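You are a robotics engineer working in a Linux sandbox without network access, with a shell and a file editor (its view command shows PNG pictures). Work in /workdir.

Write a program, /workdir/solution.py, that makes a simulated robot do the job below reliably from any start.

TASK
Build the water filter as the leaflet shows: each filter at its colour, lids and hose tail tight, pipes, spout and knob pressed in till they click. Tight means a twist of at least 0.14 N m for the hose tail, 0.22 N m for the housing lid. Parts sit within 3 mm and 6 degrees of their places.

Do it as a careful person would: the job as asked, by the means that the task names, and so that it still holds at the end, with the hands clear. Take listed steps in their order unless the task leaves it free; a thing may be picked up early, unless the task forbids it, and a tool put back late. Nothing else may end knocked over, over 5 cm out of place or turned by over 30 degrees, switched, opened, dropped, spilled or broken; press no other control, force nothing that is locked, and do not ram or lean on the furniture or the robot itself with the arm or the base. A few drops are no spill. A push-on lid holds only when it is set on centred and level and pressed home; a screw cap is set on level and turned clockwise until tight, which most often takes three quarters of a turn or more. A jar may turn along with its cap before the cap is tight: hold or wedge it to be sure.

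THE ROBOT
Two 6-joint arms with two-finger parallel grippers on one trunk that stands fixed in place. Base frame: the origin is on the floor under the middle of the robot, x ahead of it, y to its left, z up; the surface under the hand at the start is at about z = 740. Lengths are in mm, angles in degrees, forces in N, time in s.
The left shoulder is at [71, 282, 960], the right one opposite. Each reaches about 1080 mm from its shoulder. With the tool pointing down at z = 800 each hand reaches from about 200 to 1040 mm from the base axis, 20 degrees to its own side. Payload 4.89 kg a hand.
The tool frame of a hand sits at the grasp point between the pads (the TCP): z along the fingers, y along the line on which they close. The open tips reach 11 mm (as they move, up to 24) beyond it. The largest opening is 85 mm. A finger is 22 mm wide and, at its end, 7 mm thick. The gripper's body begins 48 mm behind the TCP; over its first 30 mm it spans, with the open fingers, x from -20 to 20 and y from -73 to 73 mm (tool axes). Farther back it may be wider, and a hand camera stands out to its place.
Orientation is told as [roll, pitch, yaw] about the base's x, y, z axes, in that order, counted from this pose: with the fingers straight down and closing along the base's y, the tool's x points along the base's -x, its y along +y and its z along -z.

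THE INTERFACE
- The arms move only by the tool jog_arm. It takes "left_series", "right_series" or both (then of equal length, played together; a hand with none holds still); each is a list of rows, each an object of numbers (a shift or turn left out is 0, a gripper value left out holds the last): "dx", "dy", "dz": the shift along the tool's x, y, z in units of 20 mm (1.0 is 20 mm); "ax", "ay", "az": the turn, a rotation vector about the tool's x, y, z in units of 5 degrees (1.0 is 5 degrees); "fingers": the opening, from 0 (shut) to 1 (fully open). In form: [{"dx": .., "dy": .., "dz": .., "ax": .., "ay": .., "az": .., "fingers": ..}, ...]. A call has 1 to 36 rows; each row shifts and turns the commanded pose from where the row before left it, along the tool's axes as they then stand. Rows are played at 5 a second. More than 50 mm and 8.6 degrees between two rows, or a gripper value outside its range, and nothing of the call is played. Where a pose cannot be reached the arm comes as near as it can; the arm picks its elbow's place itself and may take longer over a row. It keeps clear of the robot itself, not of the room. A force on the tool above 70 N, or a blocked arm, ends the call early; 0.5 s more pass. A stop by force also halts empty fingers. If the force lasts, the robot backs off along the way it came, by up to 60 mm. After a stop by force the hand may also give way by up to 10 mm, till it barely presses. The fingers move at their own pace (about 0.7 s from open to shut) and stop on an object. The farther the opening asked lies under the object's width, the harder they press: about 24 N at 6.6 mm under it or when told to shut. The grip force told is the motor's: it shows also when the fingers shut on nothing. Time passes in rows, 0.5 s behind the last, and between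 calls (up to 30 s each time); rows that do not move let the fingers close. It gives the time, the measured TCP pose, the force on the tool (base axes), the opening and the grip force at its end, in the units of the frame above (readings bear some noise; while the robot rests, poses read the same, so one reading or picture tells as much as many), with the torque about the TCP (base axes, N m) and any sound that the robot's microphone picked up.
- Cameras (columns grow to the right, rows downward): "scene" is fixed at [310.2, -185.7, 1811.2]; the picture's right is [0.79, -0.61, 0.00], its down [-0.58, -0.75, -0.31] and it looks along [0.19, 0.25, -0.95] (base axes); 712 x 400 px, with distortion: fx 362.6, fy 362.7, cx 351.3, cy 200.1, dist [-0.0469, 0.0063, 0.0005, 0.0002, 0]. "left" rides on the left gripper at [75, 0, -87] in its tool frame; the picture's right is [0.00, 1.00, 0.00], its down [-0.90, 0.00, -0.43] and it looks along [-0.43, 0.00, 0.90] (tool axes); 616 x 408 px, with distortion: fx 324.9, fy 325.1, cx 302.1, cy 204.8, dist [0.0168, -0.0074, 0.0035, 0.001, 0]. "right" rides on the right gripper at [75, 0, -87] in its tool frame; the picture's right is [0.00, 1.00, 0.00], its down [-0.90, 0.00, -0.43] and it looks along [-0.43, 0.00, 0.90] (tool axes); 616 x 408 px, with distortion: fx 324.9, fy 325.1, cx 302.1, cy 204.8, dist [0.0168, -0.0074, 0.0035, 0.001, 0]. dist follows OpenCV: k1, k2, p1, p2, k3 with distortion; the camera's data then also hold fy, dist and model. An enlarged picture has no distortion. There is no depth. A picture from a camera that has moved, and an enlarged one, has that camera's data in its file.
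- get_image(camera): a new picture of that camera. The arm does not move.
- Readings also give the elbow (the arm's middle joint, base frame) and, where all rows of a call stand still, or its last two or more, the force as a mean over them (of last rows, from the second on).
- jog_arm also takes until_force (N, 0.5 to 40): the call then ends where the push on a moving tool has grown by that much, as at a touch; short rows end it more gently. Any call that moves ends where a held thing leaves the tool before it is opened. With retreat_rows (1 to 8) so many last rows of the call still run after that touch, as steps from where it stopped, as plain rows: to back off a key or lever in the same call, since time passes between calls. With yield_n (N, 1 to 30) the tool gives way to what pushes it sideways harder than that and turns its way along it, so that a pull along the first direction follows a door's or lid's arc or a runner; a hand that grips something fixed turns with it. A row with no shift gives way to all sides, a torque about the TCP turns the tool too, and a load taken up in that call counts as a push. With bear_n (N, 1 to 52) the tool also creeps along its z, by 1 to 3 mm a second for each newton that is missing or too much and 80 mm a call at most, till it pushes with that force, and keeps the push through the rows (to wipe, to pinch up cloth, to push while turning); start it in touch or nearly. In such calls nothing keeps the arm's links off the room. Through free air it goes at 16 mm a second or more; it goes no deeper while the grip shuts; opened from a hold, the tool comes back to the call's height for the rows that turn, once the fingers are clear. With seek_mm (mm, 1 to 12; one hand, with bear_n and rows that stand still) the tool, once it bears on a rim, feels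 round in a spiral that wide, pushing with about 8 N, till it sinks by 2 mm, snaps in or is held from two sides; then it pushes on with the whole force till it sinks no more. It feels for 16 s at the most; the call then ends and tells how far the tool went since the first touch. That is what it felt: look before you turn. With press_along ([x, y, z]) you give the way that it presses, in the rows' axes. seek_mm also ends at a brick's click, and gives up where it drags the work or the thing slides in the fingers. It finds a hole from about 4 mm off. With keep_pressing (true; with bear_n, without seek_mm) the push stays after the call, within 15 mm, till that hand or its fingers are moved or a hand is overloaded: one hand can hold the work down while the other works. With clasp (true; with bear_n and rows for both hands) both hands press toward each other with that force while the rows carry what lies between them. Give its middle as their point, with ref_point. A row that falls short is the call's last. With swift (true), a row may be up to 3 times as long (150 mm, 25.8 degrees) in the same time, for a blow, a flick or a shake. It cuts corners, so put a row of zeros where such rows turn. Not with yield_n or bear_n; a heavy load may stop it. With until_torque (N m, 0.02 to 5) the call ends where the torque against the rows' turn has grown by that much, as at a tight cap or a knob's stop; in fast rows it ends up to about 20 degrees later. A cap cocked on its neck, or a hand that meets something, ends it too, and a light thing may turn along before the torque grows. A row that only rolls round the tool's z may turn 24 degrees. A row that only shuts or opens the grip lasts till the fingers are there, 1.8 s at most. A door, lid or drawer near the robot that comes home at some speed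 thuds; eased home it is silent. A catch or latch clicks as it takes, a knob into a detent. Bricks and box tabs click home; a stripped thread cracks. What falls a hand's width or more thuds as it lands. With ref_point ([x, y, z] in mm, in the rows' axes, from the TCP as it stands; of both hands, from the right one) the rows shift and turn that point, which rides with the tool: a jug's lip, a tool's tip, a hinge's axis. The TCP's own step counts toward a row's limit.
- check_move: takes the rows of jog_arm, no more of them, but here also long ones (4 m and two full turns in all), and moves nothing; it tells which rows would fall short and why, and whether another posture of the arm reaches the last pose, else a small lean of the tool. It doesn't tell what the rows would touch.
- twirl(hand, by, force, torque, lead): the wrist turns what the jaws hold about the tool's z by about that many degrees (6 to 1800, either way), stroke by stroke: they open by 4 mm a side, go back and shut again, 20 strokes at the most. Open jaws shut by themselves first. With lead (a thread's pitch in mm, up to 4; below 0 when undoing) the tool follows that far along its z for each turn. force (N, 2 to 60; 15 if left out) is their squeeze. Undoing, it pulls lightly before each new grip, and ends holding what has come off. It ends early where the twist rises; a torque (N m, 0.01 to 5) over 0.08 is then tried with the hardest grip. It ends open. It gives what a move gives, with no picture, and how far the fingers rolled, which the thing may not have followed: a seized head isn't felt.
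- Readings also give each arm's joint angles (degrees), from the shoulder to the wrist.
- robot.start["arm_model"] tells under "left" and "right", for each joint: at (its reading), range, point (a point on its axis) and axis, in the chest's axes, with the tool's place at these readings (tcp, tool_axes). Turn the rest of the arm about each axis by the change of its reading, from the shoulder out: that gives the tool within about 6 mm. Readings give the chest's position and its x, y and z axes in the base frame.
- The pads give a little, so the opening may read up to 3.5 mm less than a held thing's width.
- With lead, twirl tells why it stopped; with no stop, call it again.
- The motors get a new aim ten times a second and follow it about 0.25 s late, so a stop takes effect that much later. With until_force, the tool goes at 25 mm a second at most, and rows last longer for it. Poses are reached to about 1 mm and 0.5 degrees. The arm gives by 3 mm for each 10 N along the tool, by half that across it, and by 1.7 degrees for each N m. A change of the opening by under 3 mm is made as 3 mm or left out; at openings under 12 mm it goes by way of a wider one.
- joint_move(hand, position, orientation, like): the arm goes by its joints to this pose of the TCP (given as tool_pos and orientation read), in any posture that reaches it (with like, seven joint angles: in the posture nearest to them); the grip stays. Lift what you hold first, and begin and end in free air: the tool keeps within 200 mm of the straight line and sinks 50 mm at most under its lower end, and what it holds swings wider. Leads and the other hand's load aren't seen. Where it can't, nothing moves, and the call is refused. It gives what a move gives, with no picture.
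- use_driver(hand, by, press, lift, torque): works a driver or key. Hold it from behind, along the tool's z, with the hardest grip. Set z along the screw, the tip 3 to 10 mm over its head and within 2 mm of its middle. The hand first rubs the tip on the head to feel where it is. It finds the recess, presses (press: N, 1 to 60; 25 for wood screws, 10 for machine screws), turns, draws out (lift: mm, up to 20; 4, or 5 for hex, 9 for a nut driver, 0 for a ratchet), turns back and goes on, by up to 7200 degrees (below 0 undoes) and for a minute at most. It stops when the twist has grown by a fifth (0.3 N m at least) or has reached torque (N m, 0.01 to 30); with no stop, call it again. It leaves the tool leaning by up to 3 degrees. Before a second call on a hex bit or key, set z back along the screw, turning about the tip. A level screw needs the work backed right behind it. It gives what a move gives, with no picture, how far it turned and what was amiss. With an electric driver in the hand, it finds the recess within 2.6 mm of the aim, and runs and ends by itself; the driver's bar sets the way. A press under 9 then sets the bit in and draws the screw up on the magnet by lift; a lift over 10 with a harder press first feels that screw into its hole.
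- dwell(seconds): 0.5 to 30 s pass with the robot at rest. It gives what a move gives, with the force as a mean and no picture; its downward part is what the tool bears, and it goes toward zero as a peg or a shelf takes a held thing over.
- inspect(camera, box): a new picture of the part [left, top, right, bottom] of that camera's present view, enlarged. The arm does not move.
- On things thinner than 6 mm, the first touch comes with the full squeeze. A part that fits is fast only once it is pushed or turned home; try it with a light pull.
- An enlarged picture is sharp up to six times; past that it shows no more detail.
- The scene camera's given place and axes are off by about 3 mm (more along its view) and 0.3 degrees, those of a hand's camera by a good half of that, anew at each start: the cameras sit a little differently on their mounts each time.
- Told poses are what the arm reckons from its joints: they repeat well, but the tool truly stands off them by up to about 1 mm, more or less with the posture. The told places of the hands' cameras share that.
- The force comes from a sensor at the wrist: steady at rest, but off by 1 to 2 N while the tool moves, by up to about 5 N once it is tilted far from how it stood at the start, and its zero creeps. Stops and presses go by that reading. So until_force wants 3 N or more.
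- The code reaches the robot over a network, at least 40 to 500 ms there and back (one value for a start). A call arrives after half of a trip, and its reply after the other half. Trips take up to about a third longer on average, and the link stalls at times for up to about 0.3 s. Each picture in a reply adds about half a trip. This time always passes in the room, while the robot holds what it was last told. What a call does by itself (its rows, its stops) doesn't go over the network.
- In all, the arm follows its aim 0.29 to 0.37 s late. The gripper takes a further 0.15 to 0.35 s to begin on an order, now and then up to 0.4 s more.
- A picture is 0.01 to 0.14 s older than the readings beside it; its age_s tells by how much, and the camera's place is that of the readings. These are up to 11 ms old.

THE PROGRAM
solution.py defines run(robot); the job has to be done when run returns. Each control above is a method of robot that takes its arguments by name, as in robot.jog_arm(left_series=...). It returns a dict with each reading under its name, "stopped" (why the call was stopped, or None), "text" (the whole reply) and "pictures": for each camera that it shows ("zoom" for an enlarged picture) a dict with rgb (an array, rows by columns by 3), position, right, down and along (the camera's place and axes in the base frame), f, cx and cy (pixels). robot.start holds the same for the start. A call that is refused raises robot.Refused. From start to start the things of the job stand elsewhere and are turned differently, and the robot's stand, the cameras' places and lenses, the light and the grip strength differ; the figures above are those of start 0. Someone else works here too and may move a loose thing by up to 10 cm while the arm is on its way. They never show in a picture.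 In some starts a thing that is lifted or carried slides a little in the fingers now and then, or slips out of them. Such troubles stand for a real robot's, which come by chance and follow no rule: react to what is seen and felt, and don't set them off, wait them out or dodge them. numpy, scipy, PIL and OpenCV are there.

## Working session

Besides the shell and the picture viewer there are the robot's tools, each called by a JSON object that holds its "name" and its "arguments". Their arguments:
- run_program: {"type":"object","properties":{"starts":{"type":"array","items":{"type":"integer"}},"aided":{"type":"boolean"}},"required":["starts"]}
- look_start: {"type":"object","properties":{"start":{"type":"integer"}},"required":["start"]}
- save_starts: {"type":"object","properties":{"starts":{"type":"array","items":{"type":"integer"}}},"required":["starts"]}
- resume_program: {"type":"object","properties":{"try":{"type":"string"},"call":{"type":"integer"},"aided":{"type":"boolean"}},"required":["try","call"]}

Start 0 reads:
time: 0.0
left_tool_pos: [651.1, 330.8, 1098.6]
left_orientation: [0.0, 0.0, 0.0]
left_wrist_force: [0.0, 0.0, 0.0]
left_moment: [0.0, 0.0, 0.0]
left_opening: 85.3
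left_finger_force: 0.0
left_joint angles: [-4.4, 12.5, 0.0, 82.5, 95.1, 90.0, -4.4]
left_elbow: [152.0, 420.1, 1374.9]
right_tool_pos: [662.3, -356.6, 1039.8]
right_orientation: [-0.2, 0.1, 0.0]
right_wrist_force: [0.0, 0.0, 0.0]
right_moment: [0.0, 0.0, 0.0]
right_opening: 85.3
right_finger_force: 0.0
right_joint angles: [-6.7, 14.9, 0.0, 88.2, 103.1, 90.2, -6.7]
right_elbow: [168.9, -426.0, 1370.8]
chest position: [0.0, 0.2, 960.0]
chest axes: [[1.0, 0.0004, 0.0], [-0.0004, 1.0, 0.0], [0.0, 0.0, 1.0]]
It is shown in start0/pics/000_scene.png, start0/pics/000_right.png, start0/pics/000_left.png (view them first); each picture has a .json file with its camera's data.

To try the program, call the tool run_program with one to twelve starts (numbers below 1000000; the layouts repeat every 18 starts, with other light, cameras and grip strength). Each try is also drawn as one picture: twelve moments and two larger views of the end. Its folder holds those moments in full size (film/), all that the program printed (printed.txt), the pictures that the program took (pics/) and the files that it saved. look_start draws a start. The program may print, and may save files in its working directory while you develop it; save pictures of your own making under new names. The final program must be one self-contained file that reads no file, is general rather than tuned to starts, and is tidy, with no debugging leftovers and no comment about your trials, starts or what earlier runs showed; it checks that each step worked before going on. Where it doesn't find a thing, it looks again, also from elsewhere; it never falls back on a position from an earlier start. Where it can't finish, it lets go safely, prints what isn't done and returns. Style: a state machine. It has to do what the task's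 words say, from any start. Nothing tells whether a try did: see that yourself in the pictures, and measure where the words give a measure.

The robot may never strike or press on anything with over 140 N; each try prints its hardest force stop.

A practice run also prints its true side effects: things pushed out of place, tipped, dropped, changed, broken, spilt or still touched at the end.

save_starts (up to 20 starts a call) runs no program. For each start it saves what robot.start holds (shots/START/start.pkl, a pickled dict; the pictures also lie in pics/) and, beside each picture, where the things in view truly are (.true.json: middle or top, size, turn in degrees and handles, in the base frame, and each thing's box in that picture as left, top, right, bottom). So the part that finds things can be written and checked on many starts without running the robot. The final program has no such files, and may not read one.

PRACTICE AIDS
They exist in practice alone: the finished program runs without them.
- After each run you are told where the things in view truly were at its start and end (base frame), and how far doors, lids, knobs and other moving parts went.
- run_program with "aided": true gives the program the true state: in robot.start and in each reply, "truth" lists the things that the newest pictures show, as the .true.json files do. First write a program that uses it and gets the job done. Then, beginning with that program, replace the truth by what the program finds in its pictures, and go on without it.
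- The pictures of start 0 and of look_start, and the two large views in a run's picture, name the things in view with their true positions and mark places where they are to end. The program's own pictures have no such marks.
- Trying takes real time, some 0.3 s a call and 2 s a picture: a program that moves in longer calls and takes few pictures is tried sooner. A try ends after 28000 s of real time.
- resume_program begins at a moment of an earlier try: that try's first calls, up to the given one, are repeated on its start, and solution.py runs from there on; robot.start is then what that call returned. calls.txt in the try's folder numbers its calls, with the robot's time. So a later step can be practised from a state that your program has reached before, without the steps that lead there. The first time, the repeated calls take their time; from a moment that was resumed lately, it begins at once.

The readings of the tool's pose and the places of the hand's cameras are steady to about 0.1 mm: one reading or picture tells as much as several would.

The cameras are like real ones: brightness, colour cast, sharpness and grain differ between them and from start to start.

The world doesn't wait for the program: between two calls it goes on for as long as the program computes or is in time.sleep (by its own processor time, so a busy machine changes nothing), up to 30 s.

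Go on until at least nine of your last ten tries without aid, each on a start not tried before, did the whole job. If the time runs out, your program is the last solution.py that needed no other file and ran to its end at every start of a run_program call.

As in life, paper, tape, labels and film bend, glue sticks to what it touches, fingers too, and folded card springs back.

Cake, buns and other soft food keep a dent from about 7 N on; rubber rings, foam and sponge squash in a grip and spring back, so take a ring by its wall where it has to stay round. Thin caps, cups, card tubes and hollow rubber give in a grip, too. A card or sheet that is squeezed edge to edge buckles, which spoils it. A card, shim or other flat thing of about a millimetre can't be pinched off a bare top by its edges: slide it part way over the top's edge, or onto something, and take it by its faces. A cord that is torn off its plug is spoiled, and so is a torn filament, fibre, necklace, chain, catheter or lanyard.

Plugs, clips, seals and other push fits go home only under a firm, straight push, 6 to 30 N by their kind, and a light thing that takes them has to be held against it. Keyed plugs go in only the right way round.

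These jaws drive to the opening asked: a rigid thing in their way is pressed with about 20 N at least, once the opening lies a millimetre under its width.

```bash
cd /workdir; ls -laR . | head -50; cat start0/pics/*.json; nproc; free -g; python3 -c "import cv2, scipy, numpy; print(cv2.__version__, scipy.__version__, numpy.__version__)"
```

```text
.:
total 16
drwxr-xr-x  4 agent agent 4096 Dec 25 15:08 .
drwxr-xr-x 22 root  root  4096 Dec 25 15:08 ..
drwxr-xr-x  2 agent agent 4096 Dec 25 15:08 pics
drwxr-xr-x  3 agent agent 4096 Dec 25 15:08 start0

./pics:
total 8
drwxr-xr-x 2 agent agent 4096 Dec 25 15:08 .
drwxr-xr-x 4 agent agent 4096 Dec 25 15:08 ..

./start0:
total 12
drwxr-xr-x 3 agent agent 4096 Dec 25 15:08 .
drwxr-xr-x 4 agent agent 4096 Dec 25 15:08 ..
drwxr-xr-x 2 agent agent 4096 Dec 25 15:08 pics

./start0/pics:
total 1096
drwxr-xr-x 2 agent agent   4096 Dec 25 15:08 .
drwxr-xr-x 3 agent agent   4096 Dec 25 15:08 ..
-rw-r--r-- 1 agent agent    271 Jan  1  1970 000_left.json
-rw-r--r-- 1 agent agent 285650 Jan  1  1970 000_left.png
-rw-r--r-- 1 agent agent    272 Jan  1  1970 000_right.json
-rw-r--r-- 1 agent agent 359949 Jan  1  1970 000_right.png
-rw-r--r-- 1 agent agent    274 Jan  1  1970 000_scene.json
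-rw-r--r-- 1 agent agent 452944 Jan  1  1970 000_scene.png
{"position": [575.4, 330.8, 1184.7], "right": [0.0001, 1.0, -0.0015], "down": [0.9021, 0.0005, 0.4317], "along": [0.4317, -0.0014, -0.9021], "f": 324.9, "cx": 302.1, "cy": 204.8, "fy": 325.1, "dist": [0.0168, -0.0074, 0.0035, 0.001, 0], "model": "radial", "age_s": 0.033}{"position": [588.4, -356.0, 1126.9], "right": [-0.0001, 1.0, -0.0043], "down": [0.9027, 0.002, 0.4303], "along": [0.4303, -0.0039, -0.9027], "f": 324.9, "cx": 302.1, "cy": 204.8, "fy": 325.1, "dist": [0.0168, -0.0074, 0.0035, 0.001, 0], "model": "radial", "age_s": 0.039}{"position": [310.2, -185.7, 1811.2], "right": [0.7889, -0.6145, 0.0], "down": [-0.584, -0.7498, -0.3111], "along": [0.1912, 0.2454, -0.9504], "f": 362.6, "cx": 351.3, "cy": 200.1, "fy": 362.7, "dist": [-0.0469, 0.0063, 0.0005, 0.0002, 0], "model": "radial", "age_s": 0.097}2
               total        used        free      shared  buff/cache   available
Mem:               3           0           3           0           0           3
Swap:              0           0           0
4.12.0 1.16.1 2.3.5
```

View /workdir/start0/pics/000_scene.png

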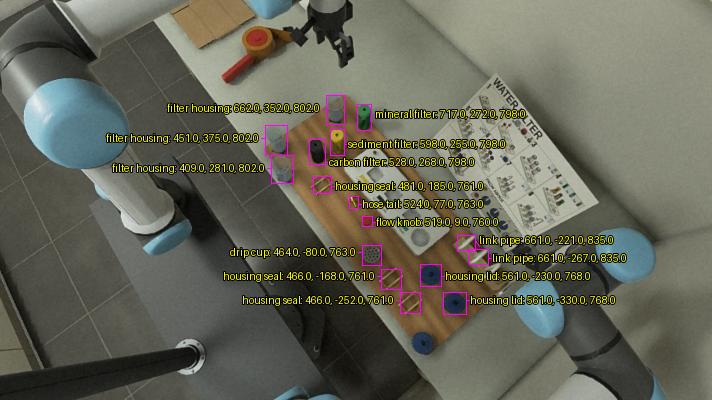

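View /workdir/start0/pics/000_right.png

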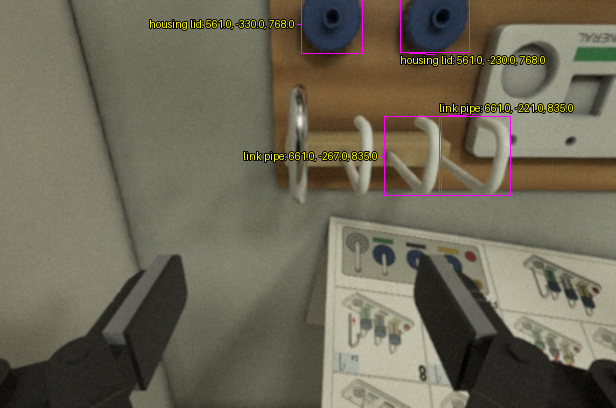

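View /workdir/start0/pics/000_left.png

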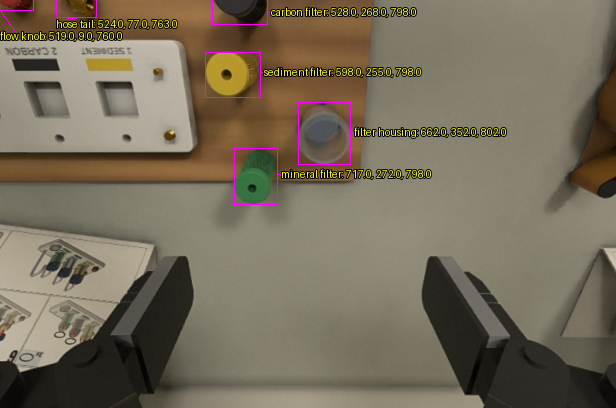

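{"name": "save_starts", "arguments": {"starts": [0,1,2,3,4,5,6,7,8,9,10,11,12,13,14,15,16,17]}}

```text
shots/0: start.pkl, pics/000_scene.true.json, pics/000_right.true.json, pics/000_left.true.json
shots/1: start.pkl, pics/000_scene.true.json, pics/000_right.true.json, pics/000_left.true.json
shots/2: start.pkl, pics/000_scene.true.json, pics/000_right.true.json, pics/000_left.true.json
shots/3: start.pkl, pics/000_scene.true.json, pics/000_right.true.json, pics/000_left.true.json
shots/4: start.pkl, pics/000_scene.true.json, pics/000_right.true.json, pics/000_left.true.json
shots/5: start.pkl, pics/000_scene.true.json, pics/000_right.true.json, pics/000_left.true.json
shots/6: start.pkl, pics/000_scene.true.json, pics/000_right.true.json, pics/000_left.true.json
shots/7: start.pkl, pics/000_scene.true.json, pics/000_right.true.json, pics/000_left.true.json
shots/8: start.pkl, pics/000_scene.true.json, pics/000_right.true.json, pics/000_left.true.json
shots/9: start.pkl, pics/000_scene.true.json, pics/000_right.true.json, pics/000_left.true.json
shots/10: start.pkl, pics/000_scene.true.json, pics/000_right.true.json, pics/000_left.true.json
shots/11: start.pkl, pics/000_scene.true.json, pics/000_right.true.json, pics/000_left.true.json
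shots/12: start.pkl, pics/000_scene.true.json, pics/000_right.true.json, pics/000_left.true.json
shots/13: start.pkl, pics/000_scene.true.json, pics/000_right.true.json, pics/000_left.true.json
shots/14: start.pkl, pics/000_scene.true.json, pics/000_right.true.json, pics/000_left.true.json
shots/15: start.pkl, pics/000_scene.true.json, pics/000_right.true.json, pics/000_left.true.json
shots/16: start.pkl, pics/000_scene.true.json, pics/000_right.true.json, pics/000_left.true.json
shots/17: start.pkl, pics/000_scene.true.json, pics/000_right.true.json, pics/000_left.true.json
```

```bash
cd /workdir; ls -R shots | head -30; cat shots/0/pics/*scene*.true.json
```

```text
shots:
0
1
10
11
12
13
14
15
16
17
2
3
4
5
6
7
8
9

shots/0:
pics
start.pkl

shots/0/pics:
000_left.json
000_left.png
000_left.true.json
000_right.json
000_right.png
{"time_s": 0.0, "things": [{"name": "drip cup", "centre": [464.0, -80.0, 763.0], "size": [52.0, 52.0, 26.0], "yaw": 149.0, "tilt": 0, "foot_top_z": [750.0, 776.0], "box": [362, 245, 381, 265]}, {"name": "filter housing", "centre": [662.0, 352.0, 802.0], "size": [56.0, 56.0, 104.0], "yaw": -139.0, "tilt": 0, "foot_top_z": [750.0, 854.0], "box": [326, 95, 344, 124]}, {"name": "sediment filter", "centre": [598.0, 255.0, 798.0], "size": [41.0, 41.0, 96.0], "yaw": 144.0, "tilt": 0, "foot_top_z": [750.0, 846.0], "box": [330, 129, 344, 155]}, {"name": "housing seal", "centre": [481.0, 185.0, 761.0], "size": [56.0, 56.0, 4.0], "yaw": -90.0, "tilt": 0, "foot_top_z": [759.0, 762.0], "box": [313, 176, 331, 193]}, {"name": "filter housing", "centre": [409.0, 281.0, 802.0], "size": [56.0, 56.0, 104.0], "yaw": -50.0, "tilt": 0, "foot_top_z": [750.0, 854.0], "box": [271, 155, 293, 183]}, {"name": "carbon filter", "centre": [528.0, 268.0, 798.0], "size": [41.0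, 41.0, 96.0], "yaw": -90.0, "tilt": 0, "foot_top_z": [750.0, 846.0], "box": [309, 139, 325, 164]}, {"name": "housing seal", "centre": [466.0, -168.0, 761.0], "size": [56.0, 56.0, 4.0], "yaw": -90.0, "tilt": 0, "foot_top_z": [759.0, 762.0], "box": [381, 269, 401, 289]}, {"name": "filter housing", "centre": [451.0, 375.0, 802.0], "size": [56.0, 56.0, 104.0], "yaw": -142.0, "tilt": 0, "foot_top_z": [750.0, 854.0], "box": [265, 125, 287, 155]}, {"name": "mineral filter", "centre": [717.0, 272.0, 798.0], "size": [41.0, 41.0, 96.0], "yaw": 130.0, "tilt": 0, "foot_top_z": [750.0, 846.0], "box": [357, 104, 371, 130]}, {"name": "housing seal", "centre": [466.0, -252.0, 761.0], "size": [56.0, 56.0, 4.0], "yaw": -90.0, "tilt": 0, "foot_top_z": [759.0, 762.0], "box": [400, 292, 420, 313]}, {"name": "hose tail", "centre": [524.0, 77.0, 763.0], "size": [26.0, 26.0, 35.0], "yaw": -111.0, "tilt": 90, "foot_top_z": [750.0, 776.0], "box": [349, 196, 358, 208]}, {"name": "flow knob", "centre": [519.0, 9.0, 760.0], "size": [30.0, 30.0, 20.0], "yaw": -19.0, "tilt": 0, "foot_top_z": [750.0, 770.0], "box": [362, 216, 372, 226]}, {"name": "housing lid", "centre": [561.0, -230.0, 768.0], "size": [58.0, 58.0, 36.0], "yaw": -90.0, "tilt": 0, "foot_top_z": [750.0, 786.0], "box": [420, 264, 441, 286]}, {"name": "link pipe", "centre": [661.0, -221.0, 835.0], "size": [8.0, 57.0, 163.0], "yaw": -90.0, "tilt": 1, "foot_top_z": [753.0, 917.0], "box": [457, 235, 475, 251]}, {"name": "housing lid", "centre": [561.0, -330.0, 768.0], "size": [58.0, 58.0, 36.0], "yaw": -90.0, "tilt": 0, "foot_top_z": [750.0, 786.0], "box": [443, 292, 466, 314]}, {"name": "link pipe", "centre": [661.0, -267.0, 835.0], "size": [8.0, 57.0, 163.0], "yaw": -90.0, "tilt": 1, "foot_top_z": [753.0, 917.0], "box": [469, 249, 488, 264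]}]}
```

```bash
cd /workdir; mkdir -p dev; python3 -c "
import pickle
s=pickle.load(open('shots/0/start.pkl','rb'))
for k,v in s.items():
    if k=='pictures':
        for c,p in v.items(): print(c,{a:(b if a!='rgb' else b.shape) for a,b in p.items()})
    else: print(k, repr(v)[:900])
"
python3 -c "
from PIL import Image
ims=[Image.open(f'/workdir/shots/{i}/pics/000_scene.png') for i in range(18)]
print([im.size for im in ims])
for k in range(2):
    W=Image.new('RGB',(712*3,400*3))
    for i in range(9): W.paste(ims[k*9+i].resize((712,400)),((i%3)*712,(i//3)*400))
    W.save(f'/workdir/dev/all{k}.png')
"
```

```text
stopped None
text 'time: 0.0\nleft_tool_pos: [651.1, 330.8, 1098.6]\nleft_orientation: [0.0, 0.0, 0.0]\nleft_wrist_force: [0.0, 0.0, 0.0]\nleft_moment: [0.0, 0.0, 0.0]\nleft_opening: 85.3\nleft_finger_force: 0.0\nleft_joint angles: [-4.4, 12.5, 0.0, 82.5, 95.1, 90.0, -4.4]\nleft_elbow: [152.0, 420.1, 1374.9]\nright_tool_pos: [662.3, -356.6, 1039.8]\nright_orientation: [-0.2, 0.1, 0.0]\nright_wrist_force: [0.0, 0.0, 0.0]\nright_moment: [0.0, 0.0, 0.0]\nright_opening: 85.3\nright_finger_force: 0.0\nright_joint angles: [-6.7, 14.9, 0.0, 88.2, 103.1, 90.2, -6.7]\nright_elbow: [168.9, -426.0, 1370.8]\nchest position: [0.0, 0.2, 960.0]\nchest axes: [[1.0, 0.0004, 0.0], [-0.0004, 1.0, 0.0], [0.0, 0.0, 1.0]]'
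time 0.0
left_tool_pos [651.1, 330.8, 1098.6]
left_orientation [0.0, 0.0, 0.0]
left_wrist_force [0.0, 0.0, 0.0]
left_moment [0.0, 0.0, 0.0]
left_opening 85.3
left_finger_force 0.0
left_joint angles [-4.4, 12.5, 0.0, 82.5, 95.1, 90.0, -4.4]
left_elbow [152.0, 420.1, 1374.9]
right_tool_pos [662.3, -356.6, 1039.8]
right_orientation [-0.2, 0.1, 0.0]
right_wrist_force [0.0, 0.0, 0.0]
right_moment [0.0, 0.0, 0.0]
right_opening 85.3
right_finger_force 0.0
right_joint angles [-6.7, 14.9, 0.0, 88.2, 103.1, 90.2, -6.7]
right_elbow [168.9, -426.0, 1370.8]
chest position [0.0, 0.2, 960.0]
chest axes [[1.0, 0.0004, 0.0], [-0.0004, 1.0, 0.0], [0.0, 0.0, 1.0]]
scene {'position': array([ 310.2, -185.7, 1811.2]), 'right': array([ 0.7889, -0.6145,  0.    ]), 'down': array([-0.584 , -0.7498, -0.3111]), 'along': array([ 0.1912,  0.2454, -0.9504]), 'f': 362.6, 'cx': 351.3, 'cy': 200.1, 'fy': 362.7, 'dist': array([-0.0469,  0.0063,  0.0005,  0.0002,  0.    ]), 'model': 'radial', 'age_s': 0.097, 'rgb': (400, 712, 3)}
right {'position': array([ 588.4, -356. , 1126.9]), 'right': array([-1.0e-04,  1.0e+00, -4.3e-03]), 'down': array([0.9027, 0.002 , 0.4303]), 'along': array([ 0.4303, -0.0039, -0.9027]), 'f': 324.9, 'cx': 302.1, 'cy': 204.8, 'fy': 325.1, 'dist': array([ 0.0168, -0.0074,  0.0035,  0.001 ,  0.    ]), 'model': 'radial', 'age_s': 0.039, 'rgb': (408, 616, 3)}
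left {'position': array([ 575.4,  330.8, 1184.7]), 'right': array([ 1.0e-04,  1.0e+00, -1.5e-03]), 'down': array([9.021e-01, 5.000e-04, 4.317e-01]), 'along': array([ 0.4317, -0.0014, -0.9021]), 'f': 324.9, 'cx': 302.1, 'cy': 204.8, 'fy': 325.1, 'dist': array([ 0.0168, -0.0074,  0.0035,  0.001 ,  0.    ]), 'model': 'radial', 'age_s': 0.033, 'rgb': (408, 616, 3)}
arm_model {'left': {'at': [-4.36, 12.49, 0.0, 82.54, 95.07, 89.96, -4.36], 'range': [[-170.0, 170.0], [-95.0, 112.0], [0.0, 0.0], [2.0, 164.0], [-66.0, 273.0], [-170.0, 170.0], [-175.0, 175.0]], 'point': [[60.0, 420.0, 0.0], [70.5, 282.4, 0.0], [70.5, 282.4, 0.0], [152.2, 420.0, 414.9], [541.5, 449.7, 380.6], [551.2, 323.1, 380.6], [651.0, 330.6, 280.6]], 'axis': [[0.0, 0.0, -1.0], [-0.0761, 0.9971, 0.0], [0.0, 0.0, 0.0], [-0.0761, 0.9971, 0.0], [0.0761, -0.9971, 0.0], [0.9971, 0.0761, 0.0007], [-0.0007, 0.0006, 1.0]], 'slides': [False, False, False, False, False, False, False], 'tcp': [651.1, 330.5, 138.6], 'tool_axes': [[-1.0, -0.0001, -0.0007], [-0.0001, 1.0, -0.0006], [0.0007, -0.0006, -1.0]]}, 'right': {'at': [-6.72, 14.88, 0.0, 88.25, 103.08, 90.2, -6.73], 'range': [[-170.0, 170.0], [-95.0, 112.0], [0.0, 0.0], [2.0, 164.0], [-66.0, 273.0], [-170.0, 170.0], [-175.0, 175.0]], 'point': [[60.0, 
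[(712, 400), (712, 400), (712, 400), (712, 400), (712, 400), (712, 400), (712, 400), (712, 400), (712, 400), (712, 400), (712, 400), (712, 400), (712, 400), (712, 400), (712, 400), (712, 400), (712, 400), (712, 400)]
```

View /workdir/dev/all0.png

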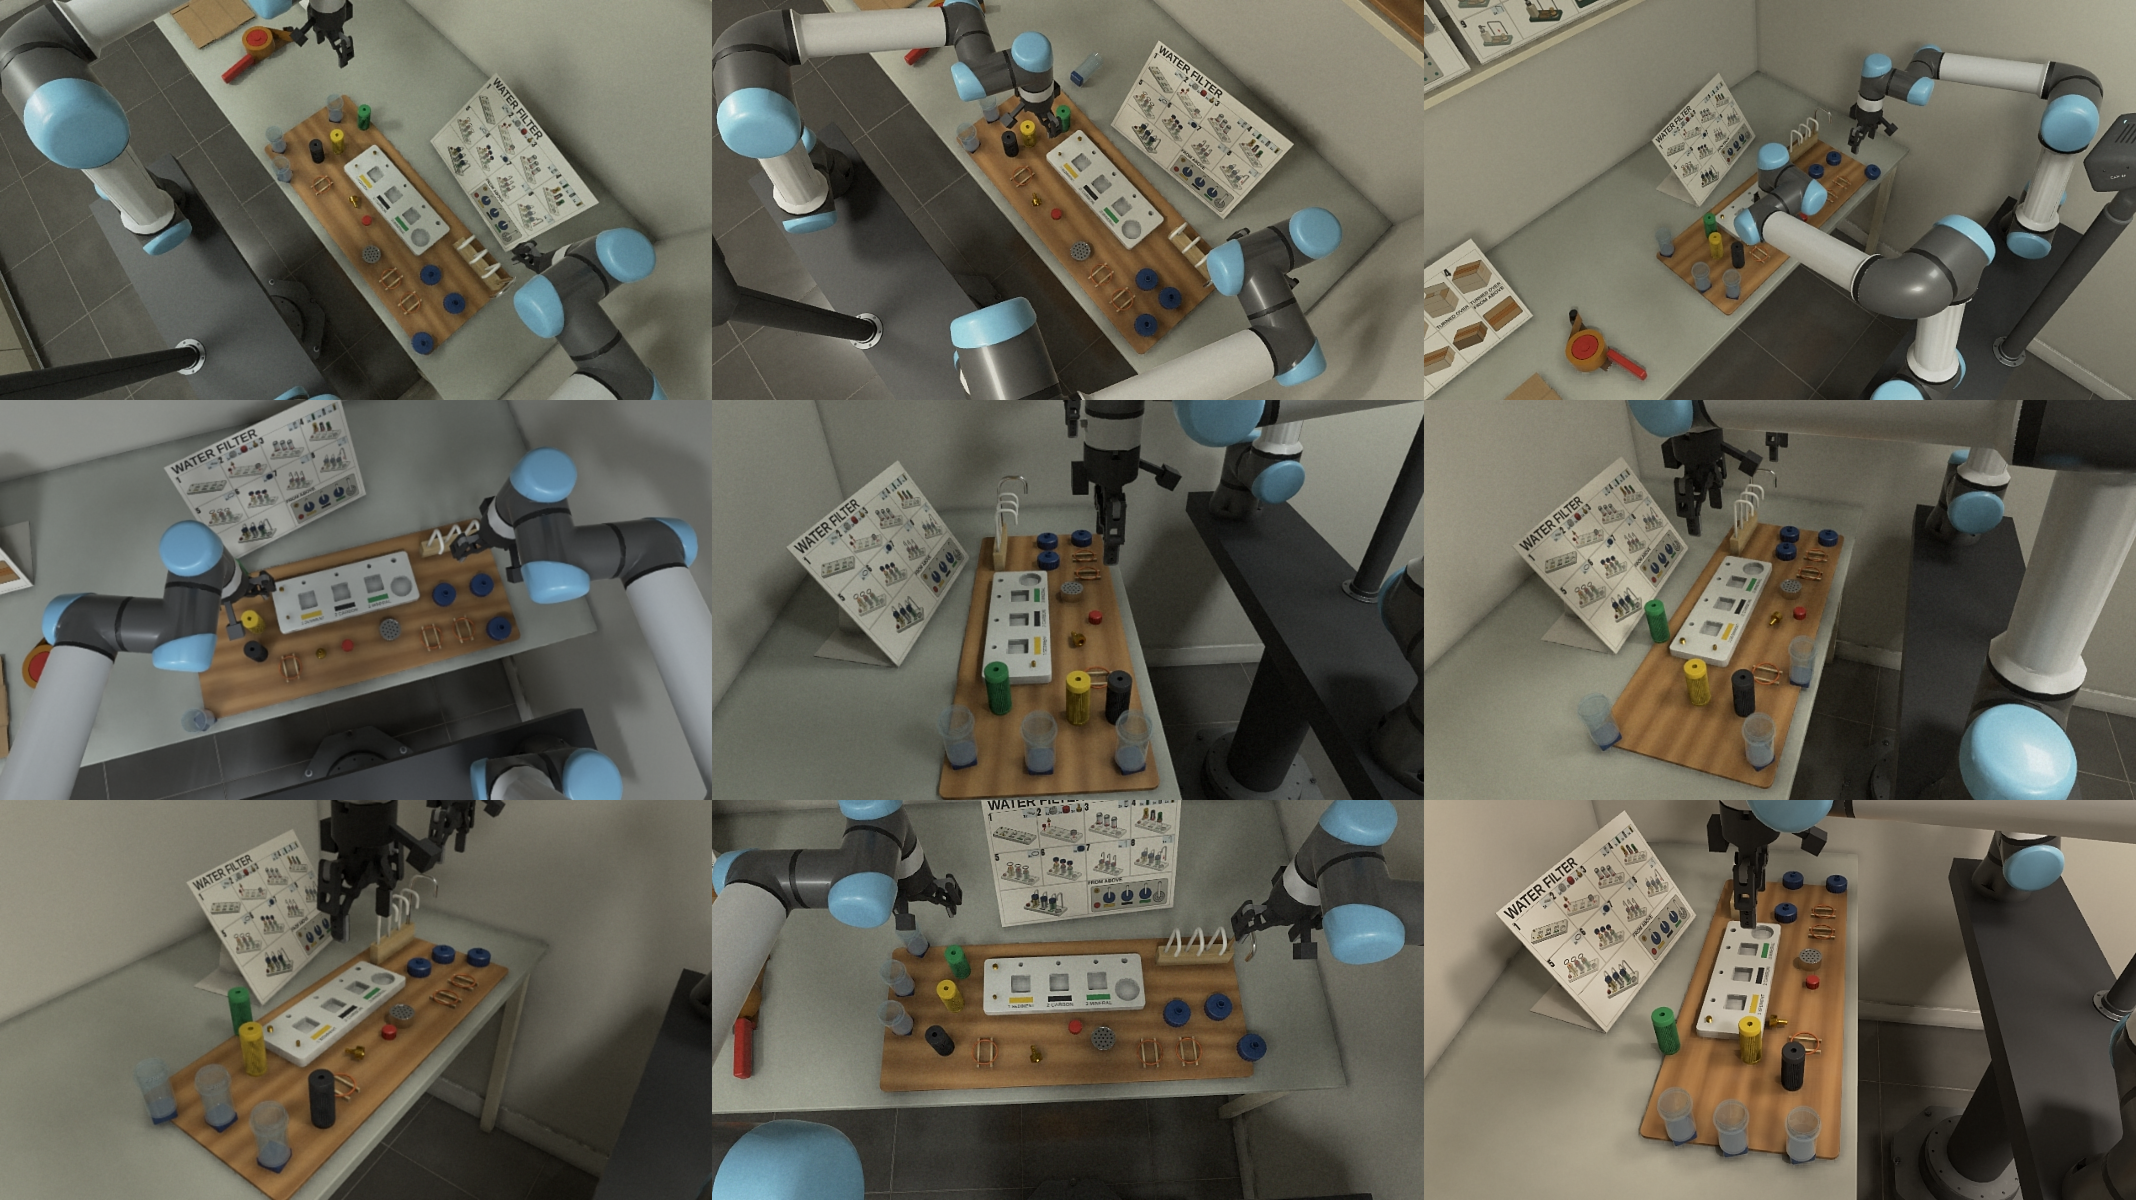

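View /workdir/dev/all1.png

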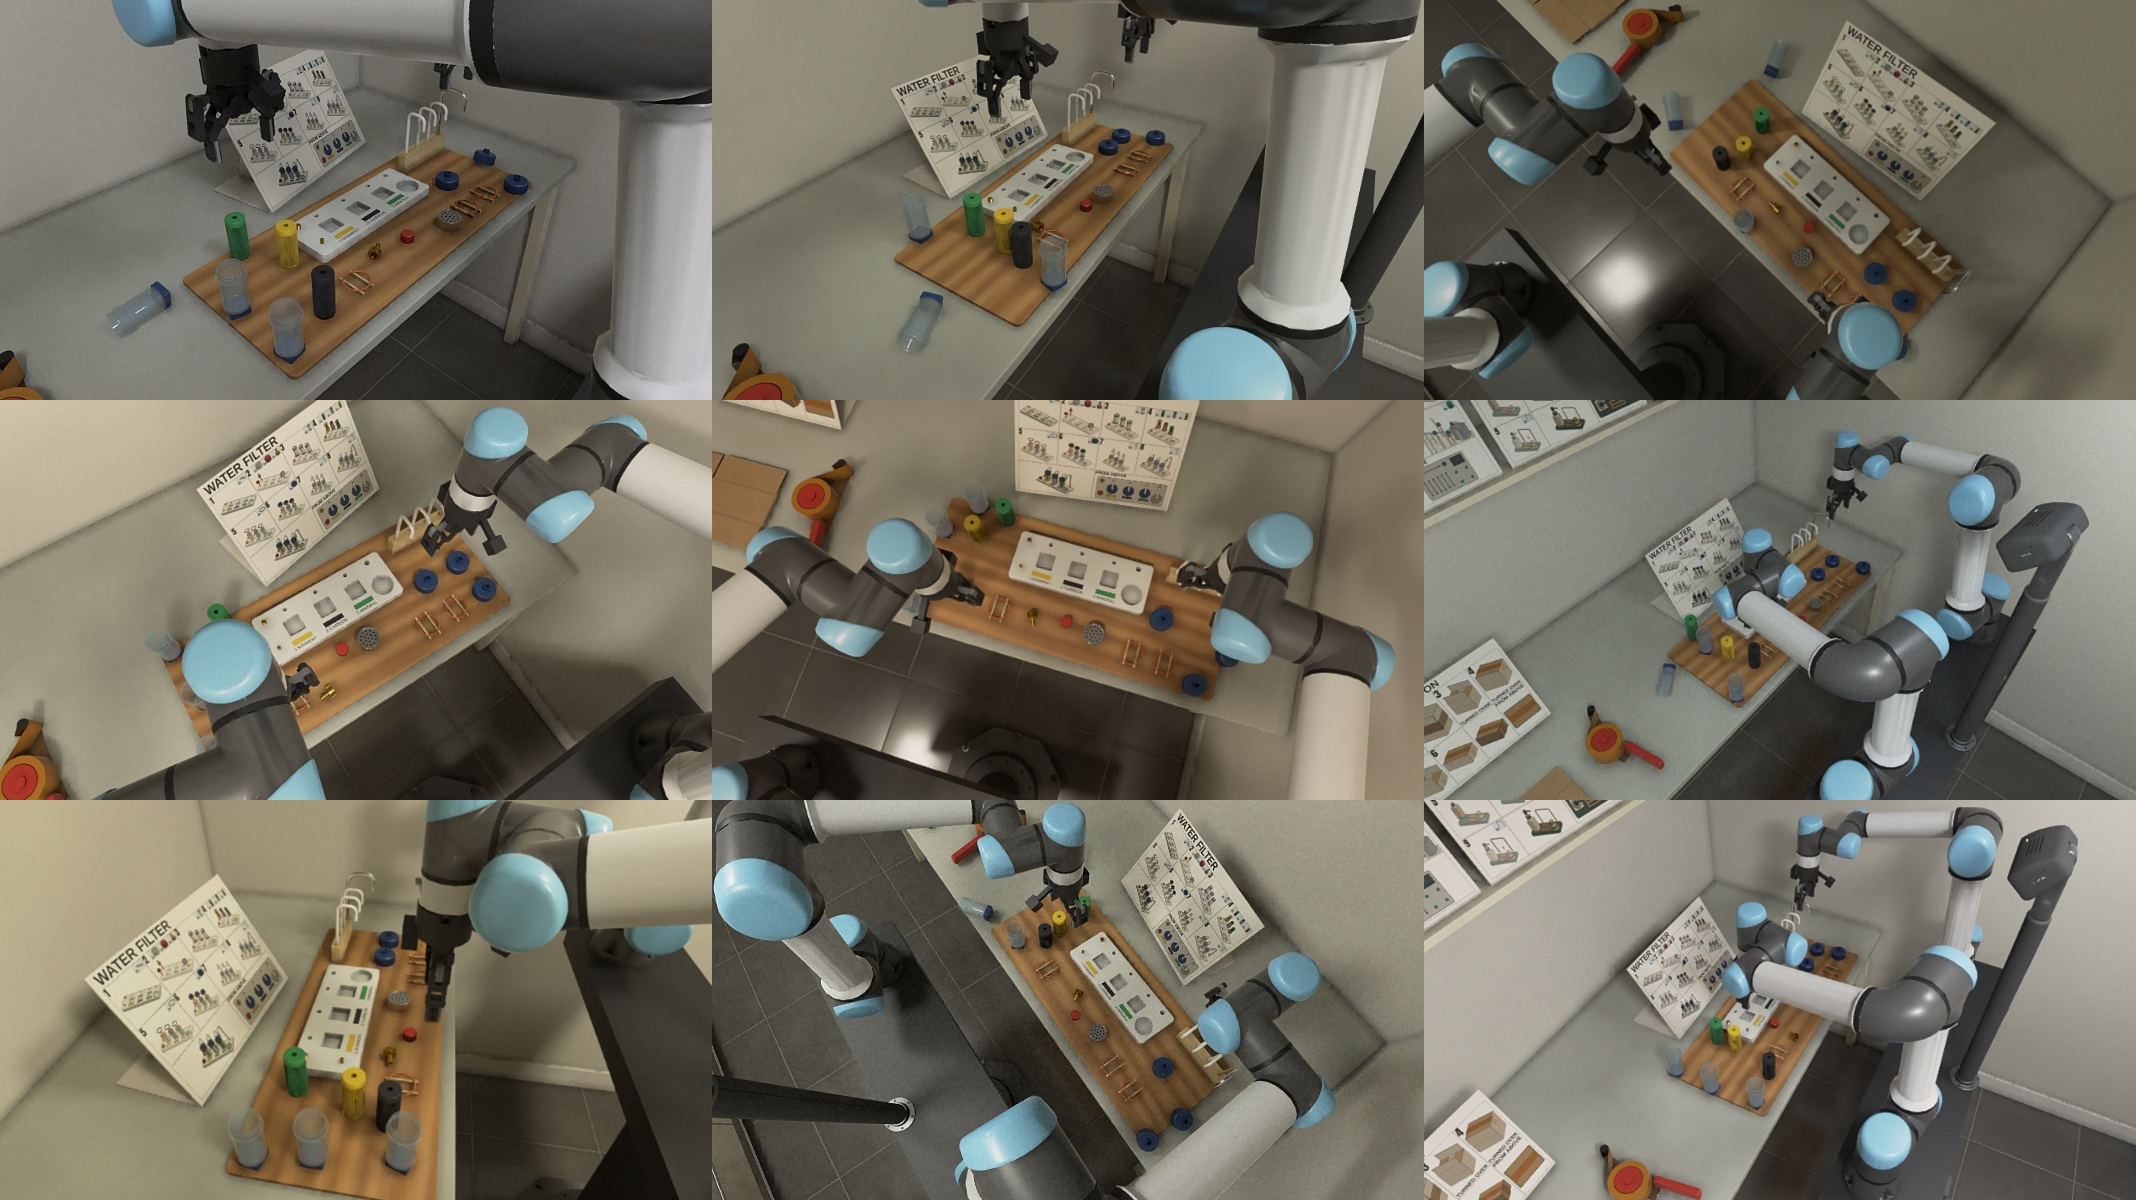

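```bash
cd /workdir; python3 -c "
import json,glob,pickle
for i in range(18):
    seen={}
    for f in glob.glob(f'shots/{i}/pics/*.true.json'):
        for t in json.load(open(f))['things']:
            seen[(t['name'],tuple(t.get('centre',t.get('top'))))]=t
    s=pickle.load(open(f'shots/{i}/start.pkl','rb'))
    print(i, s['left_tool_pos'], s['right_tool_pos'], s['chest position'])
    print('   ', '; '.join(f\"{k[0].replace('filter','f').replace('housing','h')} {int(k[1][0])},{int(k[1][1])},{int(k[1][2])}\"+(f\" t{t['tilt']} y{t['yaw']}\" if t['tilt']>2 else '') for k,t in sorted(seen.items())))
"
```

```text
0 [651.1, 330.8, 1098.6] [662.3, -356.6, 1039.8] [0.0, 0.2, 960.0]
    carbon f 528,268,798; drip cup 464,-80,763; f h 409,281,802; f h 451,375,802; f h 662,352,802; flow knob 519,9,760; hose tail 524,77,763 t90 y-111.0; h lid 561,-330,768; h lid 561,-230,768; h seal 466,-252,761; h seal 466,-168,761; h seal 481,185,761; link pipe 661,-267,835; link pipe 661,-221,835; mineral f 717,272,798; sediment f 598,255,798
1 [554.4, 82.7, 1008.8] [645.4, -482.0, 1096.8] [0.2, 0.0, 959.8]
    carbon f 507,167,798; drip cup 463,-186,763; f h 429,256,802; f h 531,294,802; f h 844,228,766 t87 y-124.0; flow knob 482,-63,760; hose tail 466,7,763 t90 y67.0; h lid 548,-355,768; h lid 561,-430,768; h seal 466,-352,761; h seal 466,-268,761; h seal 481,85,761; link pipe 661,-367,835; link pipe 661,-321,835; mineral f 671,132,798; sediment f 566,158,798
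2 [586.8, 224.7, 1012.6] [567.1, -176.3, 1068.5] [0.1, 0.0, 959.9]
    carbon f 711,253,798; drip cup 664,100,763; f h 647,344,802; f h 736,387,802; f h 920,373,802; flow knob 669,-28,760; hose tail 737,171,763 t90 y148.0; h lid 761,-330,768; h lid 770,-232,768; h seal 666,-252,761; h seal 666,-168,761; h seal 681,185,761; link pipe 861,-267,835; link pipe 861,-221,835; mineral f 860,228,798; sediment f 789,272,798
3 [547.6, 120.3, 1026.3] [517.1, -349.7, 1057.8] [-0.1, 0.1, 960.1]
    carbon f 482,151,798; drip cup 458,-173,763; f h 360,309,802; f h 571,401,766 t87 y160.0; f h 671,247,802; flow knob 448,-63,760; hose tail 446,5,767; h lid 511,-430,768; h lid 511,-330,768; h seal 416,-352,761; h seal 416,-268,761; h seal 431,85,761; link pipe 611,-367,835; link pipe 611,-321,835; mineral f 689,158,798; sediment f 553,143,798
4 [527.6, 189.6, 1053.4] [551.2, -258.3, 1094.6] [0.2, -0.0, 960.1]
    carbon f 506,272,798; drip cup 560,-87,763; f h 498,366,802; f h 639,360,802; f h 763,342,802; flow knob 515,6,760; hose tail 561,72,763 t90 y-65.0; h lid 611,-330,768; h lid 611,-230,768; h seal 516,-252,761; h seal 516,-168,761; h seal 531,185,761; link pipe 711,-267,835; link pipe 711,-221,835; mineral f 709,239,798; sediment f 574,269,798
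5 [538.9, 152.4, 1090.8] [528.5, -270.2, 1038.9] [0.0, 0.0, 959.9]
    carbon f 447,272,798; drip cup 446,-85,763; f h 360,172,802; f h 389,362,802; f h 667,401,802; flow knob 406,-11,760; hose tail 456,31,763 t90 y75.0; h lid 499,-243,768; h lid 511,-330,768; h seal 416,-252,761; h seal 416,-168,761; h seal 431,185,761; link pipe 611,-267,835; link pipe 611,-221,835; mineral f 689,141,798; sediment f 539,272,798
6 [523.4, 200.5, 1096.2] [627.4, -234.9, 1053.3] [-0.1, -0.2, 960.2]
    carbon f 558,257,798; drip cup 602,-46,763; f h 565,362,802; f h 689,360,802; f h 778,409,802; flow knob 596,10,760; hose tail 613,102,763 t90 y23.0; h lid 661,-330,768; h lid 676,-238,768; h seal 566,-252,761; h seal 566,-168,761; h seal 581,185,761; link pipe 761,-267,835; link pipe 761,-221,835; mineral f 838,175,798; sediment f 734,239,798
7 [681.4, 259.4, 1004.9] [586.5, -334.5, 1043.6] [0.1, 0.1, 960.0]
    carbon f 497,272,798; drip cup 497,-69,763; f h 548,366,802; f h 640,370,802; f h 740,346,802; flow knob 529,-11,760; hose tail 473,78,763 t90 y16.0; h lid 550,-236,768; h lid 561,-330,768; h seal 466,-252,761; h seal 466,-168,761; h seal 481,185,761; link pipe 661,-267,835; link pipe 661,-221,835; mineral f 677,242,798; sediment f 596,254,798
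8 [617.3, 159.7, 1096.8] [685.0, -352.2, 1005.2] [-0.2, -0.1, 959.9]
    carbon f 547,222,798; drip cup 537,-107,763; f h 520,356,802; f h 630,357,802; f h 721,346,802; flow knob 527,-38,760; hose tail 587,88,763 t90 y-179.0; h lid 607,-434,768; h lid 611,-280,768; h seal 516,-302,761; h seal 516,-218,761; h seal 531,135,761; link pipe 711,-317,835; link pipe 711,-271,835; mineral f 791,169,798; sediment f 630,172,798
9 [657.1, 346.3, 1088.9] [650.8, -207.7, 1033.1] [0.0, 0.1, 960.1]
    carbon f 575,276,798; drip cup 560,-93,763; f h 552,379,802; f h 693,382,802; f h 810,509,766 t87 y7.0; flow knob 596,10,760; hose tail 613,92,763 t90 y-69.0; h lid 657,-401,765 t17 y170.0; h lid 661,-230,768; h seal 566,-252,761; h seal 566,-168,761; h seal 581,185,761; link pipe 761,-267,835; link pipe 761,-221,835; mineral f 817,284,798; sediment f 723,232,798
10 [550.2, 109.0, 1074.8] [498.2, -340.8, 1052.8] [-0.1, -0.1, 960.0]
    carbon f 497,172,798; drip cup 463,-121,763; f h 411,187,802; f h 552,403,766 t87 y-143.0; f h 741,227,802; flow knob 478,-61,760; hose tail 538,68,763 t90 y-12.0; h lid 561,-430,768; h lid 562,-345,768; h seal 466,-352,761; h seal 466,-268,761; h seal 481,85,761; link pipe 661,-367,835; link pipe 661,-321,835; mineral f 647,146,798; sediment f 554,155,798
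11 [556.5, 284.2, 1093.7] [581.8, -204.6, 1054.0] [-0.0, -0.1, 959.9]
    carbon f 697,272,798; drip cup 659,-63,763; f h 618,108,802; f h 706,488,766 t87 y-34.0; f h 1034,393,766 t87 y114.0; flow knob 730,-21,760; hose tail 706,83,763 t90 y97.0; h lid 761,-330,768; h lid 761,-230,768; h seal 666,-252,761; h seal 666,-168,761; h seal 681,185,761; link pipe 861,-267,835; link pipe 861,-221,835; mineral f 851,272,798; sediment f 759,247,798
12 [516.7, 216.1, 1086.9] [629.9, -217.2, 1023.7] [-0.0, -0.1, 959.9]
    carbon f 561,266,798; drip cup 611,-26,763; f h 569,379,802; f h 689,360,802; f h 832,381,802; flow knob 623,38,760; hose tail 553,123,763 t90 y98.0; h lid 661,-330,768; h lid 661,-230,768; h seal 566,-252,761; h seal 566,-168,761; h seal 581,185,761; link pipe 761,-267,835; link pipe 761,-221,835; mineral f 824,242,798; sediment f 689,272,798
13 [544.4, 133.7, 1003.0] [688.0, -349.5, 1023.3] [-0.2, -0.0, 960.0]
    carbon f 606,189,798; drip cup 584,-164,763; f h 527,281,802; f h 745,292,802; f h 835,224,802; flow knob 596,-90,760; hose tail 580,-5,763 t90 y-159.0; h lid 628,-502,765 t16 y-71.0; h lid 669,-319,768; h seal 566,-352,761; h seal 566,-268,761; h seal 581,85,761; link pipe 761,-367,835; link pipe 761,-321,835; mineral f 821,140,798; sediment f 755,199,798
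14 [533.3, 171.7, 1048.3] [633.4, -392.9, 1046.9] [0.0, -0.1, 959.9]
    carbon f 578,150,798; drip cup 574,-191,763; f h 538,285,802; f h 747,210,802; f h 753,388,766 t87 y36.0; flow knob 569,-102,760; hose tail 596,5,767; h lid 661,-430,768; h lid 661,-330,768; h seal 566,-352,761; h seal 566,-268,761; h seal 581,85,761; link pipe 761,-367,835; link pipe 761,-321,835; mineral f 826,194,798; sediment f 665,186,798
15 [547.3, 120.6, 1006.6] [508.2, -362.8, 1003.7] [0.1, -0.1, 960.0]
    carbon f 597,172,798; drip cup 607,-159,763; f h 567,241,802; f h 708,260,802; f h 806,278,802; flow knob 575,-56,760; hose tail 609,19,763 t90 y100.0; h lid 661,-430,768; h lid 663,-340,768; h seal 566,-352,761; h seal 566,-268,761; h seal 581,85,761; link pipe 761,-367,835; link pipe 761,-321,835; mineral f 772,124,798; sediment f 660,154,798
16 [545.0, 131.5, 1044.5] [676.3, -301.3, 1031.0] [-0.1, 0.0, 959.9]
    carbon f 530,213,798; drip cup 486,-118,763; f h 409,442,766 t87 y-146.0; f h 456,265,802; f h 800,439,766 t87 y148.0; flow knob 466,-36,760; hose tail 506,10,763 t90 y133.0; h lid 532,-446,767 t20 y-158.0; h lid 579,-305,768; h seal 466,-302,761; h seal 466,-218,761; h seal 481,135,761; link pipe 661,-317,835; link pipe 661,-271,835; mineral f 681,222,798; sediment f 589,222,798
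17 [531.1, 179.0, 1038.7] [583.3, -293.0, 1040.8] [0.2, 0.1, 960.0]
    carbon f 462,223,798; drip cup 493,-110,763; f h 450,330,802; f h 595,347,802; f h 726,343,802; flow knob 539,33,760; hose tail 460,52,763 t90 y-28.0; h lid 561,-380,768; h lid 561,-280,768; h seal 466,-302,761; h seal 466,-218,761; h seal 481,135,761; link pipe 661,-317,835; link pipe 661,-271,835; mineral f 677,176,798; sediment f 609,178,798
```

```bash
cd /workdir; cat > dev/base.py <<'EOF'
import numpy as np, cv2, pickle
from scipy.spatial.transform import Rotation as Rot
R0 = np.diag([-1.0, 1.0, -1.0])
def ori2R(o): return Rot.from_euler('xyz', o, degrees=True).as_matrix() @ R0
def R2ori(R): return Rot.from_matrix(R @ R0.T).as_euler('xyz', degrees=True)
class X:
    def __init__(s, robot):
        s.r = robot; s.last = robot.start; s.n=0
    def pose(s, h): return np.array(s.last[h+'_tool_pos'], float), ori2R(s.last[h+'_orientation'])
    def rows(s, h, p, R, step=45, astep=8, fingers=None, frm=None):
        p0, R0_ = frm or s.pose(h)
        p = np.array(p, float)
        rv = Rot.from_matrix(R0_.T @ R).as_rotvec()
        n = max(1, int(np.ceil(max(np.linalg.norm(p-p0)/step, np.degrees(np.linalg.norm(rv))/astep))))
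        out = []; Rc = R0_
        for i in range(n):
            d = Rc.T @ ((p-p0)/n)/20; a = np.degrees(rv/n)/5
            row = dict(dx=d[0], dy=d[1], dz=d[2], ax=a[0], ay=a[1], az=a[2])
            row = {k: float(v) for k, v in row.items()}
            if fingers is not None: row['fingers'] = fingers
            out.append(row); Rc = Rc @ Rot.from_rotvec(rv/n).as_matrix()
        return out
    def go(s, h, p, o, step=45, astep=8, fingers=None, **kw):
        R = ori2R(o) if np.ndim(o) == 1 else o
        rows = s.rows(h, p, R, step, astep, fingers)
        for i in range(0, len(rows), 36):
            s.last = s.r.jog_arm(**{h+'_series': rows[i:i+36]}, **kw)
        s.show(h)
        return s.last
    def show(s, h):
        l = s.last
        print(h, l['time'], l[h+'_tool_pos'], l[h+'_orientation'], 'F', l[h+'_wrist_force'], 'M', l[h+'_moment'], 'op', l[h+'_opening'], l[h+'_finger_force'], l['stopped'], l.get('sound'))
    def save(s, pic, name):
        cv2.imwrite(name+'.png', pic['rgb'][:, :, ::-1]); pickle.dump(pic, open(name+'.pkl', 'wb'))
    def img(s, cam, name=None):
        r = s.r.get_image(camera=cam); p = r['pictures'][cam]
        if name: s.save(p, name)
        return p
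    def zoom(s, cam, box, name=None):
        r = s.r.inspect(camera=cam, box=[int(b) for b in box]); p = r['pictures']['zoom']
        if name: s.save(p, name)
        return p
EOF
cat > dev/e1.py <<'EOF'
def run(robot):
    x = X(robot)
    print(robot.start.get('truth'))
    r = x.go('right', [760, -170, 1030], [0, -25, 0])
    print(r['text']); print(r.keys(), r['pictures'].keys())
    x.img('right', 'a0')
    x.go('right', [800, -130, 1000], [0, -25, 0])
    x.img('right', 'a1')
    for i,b in enumerate([[100,0,310,140],[300,0,510,140],[100,120,310,260],[300,120,510,260]]):
        p=x.zoom('right', b, f'z{i}')
    print({k:(v if k!='rgb' else v.shape) for k,v in p.items()})
EOF
cat dev/base.py dev/e1.py > solution.py
```

```text
(no output)
```

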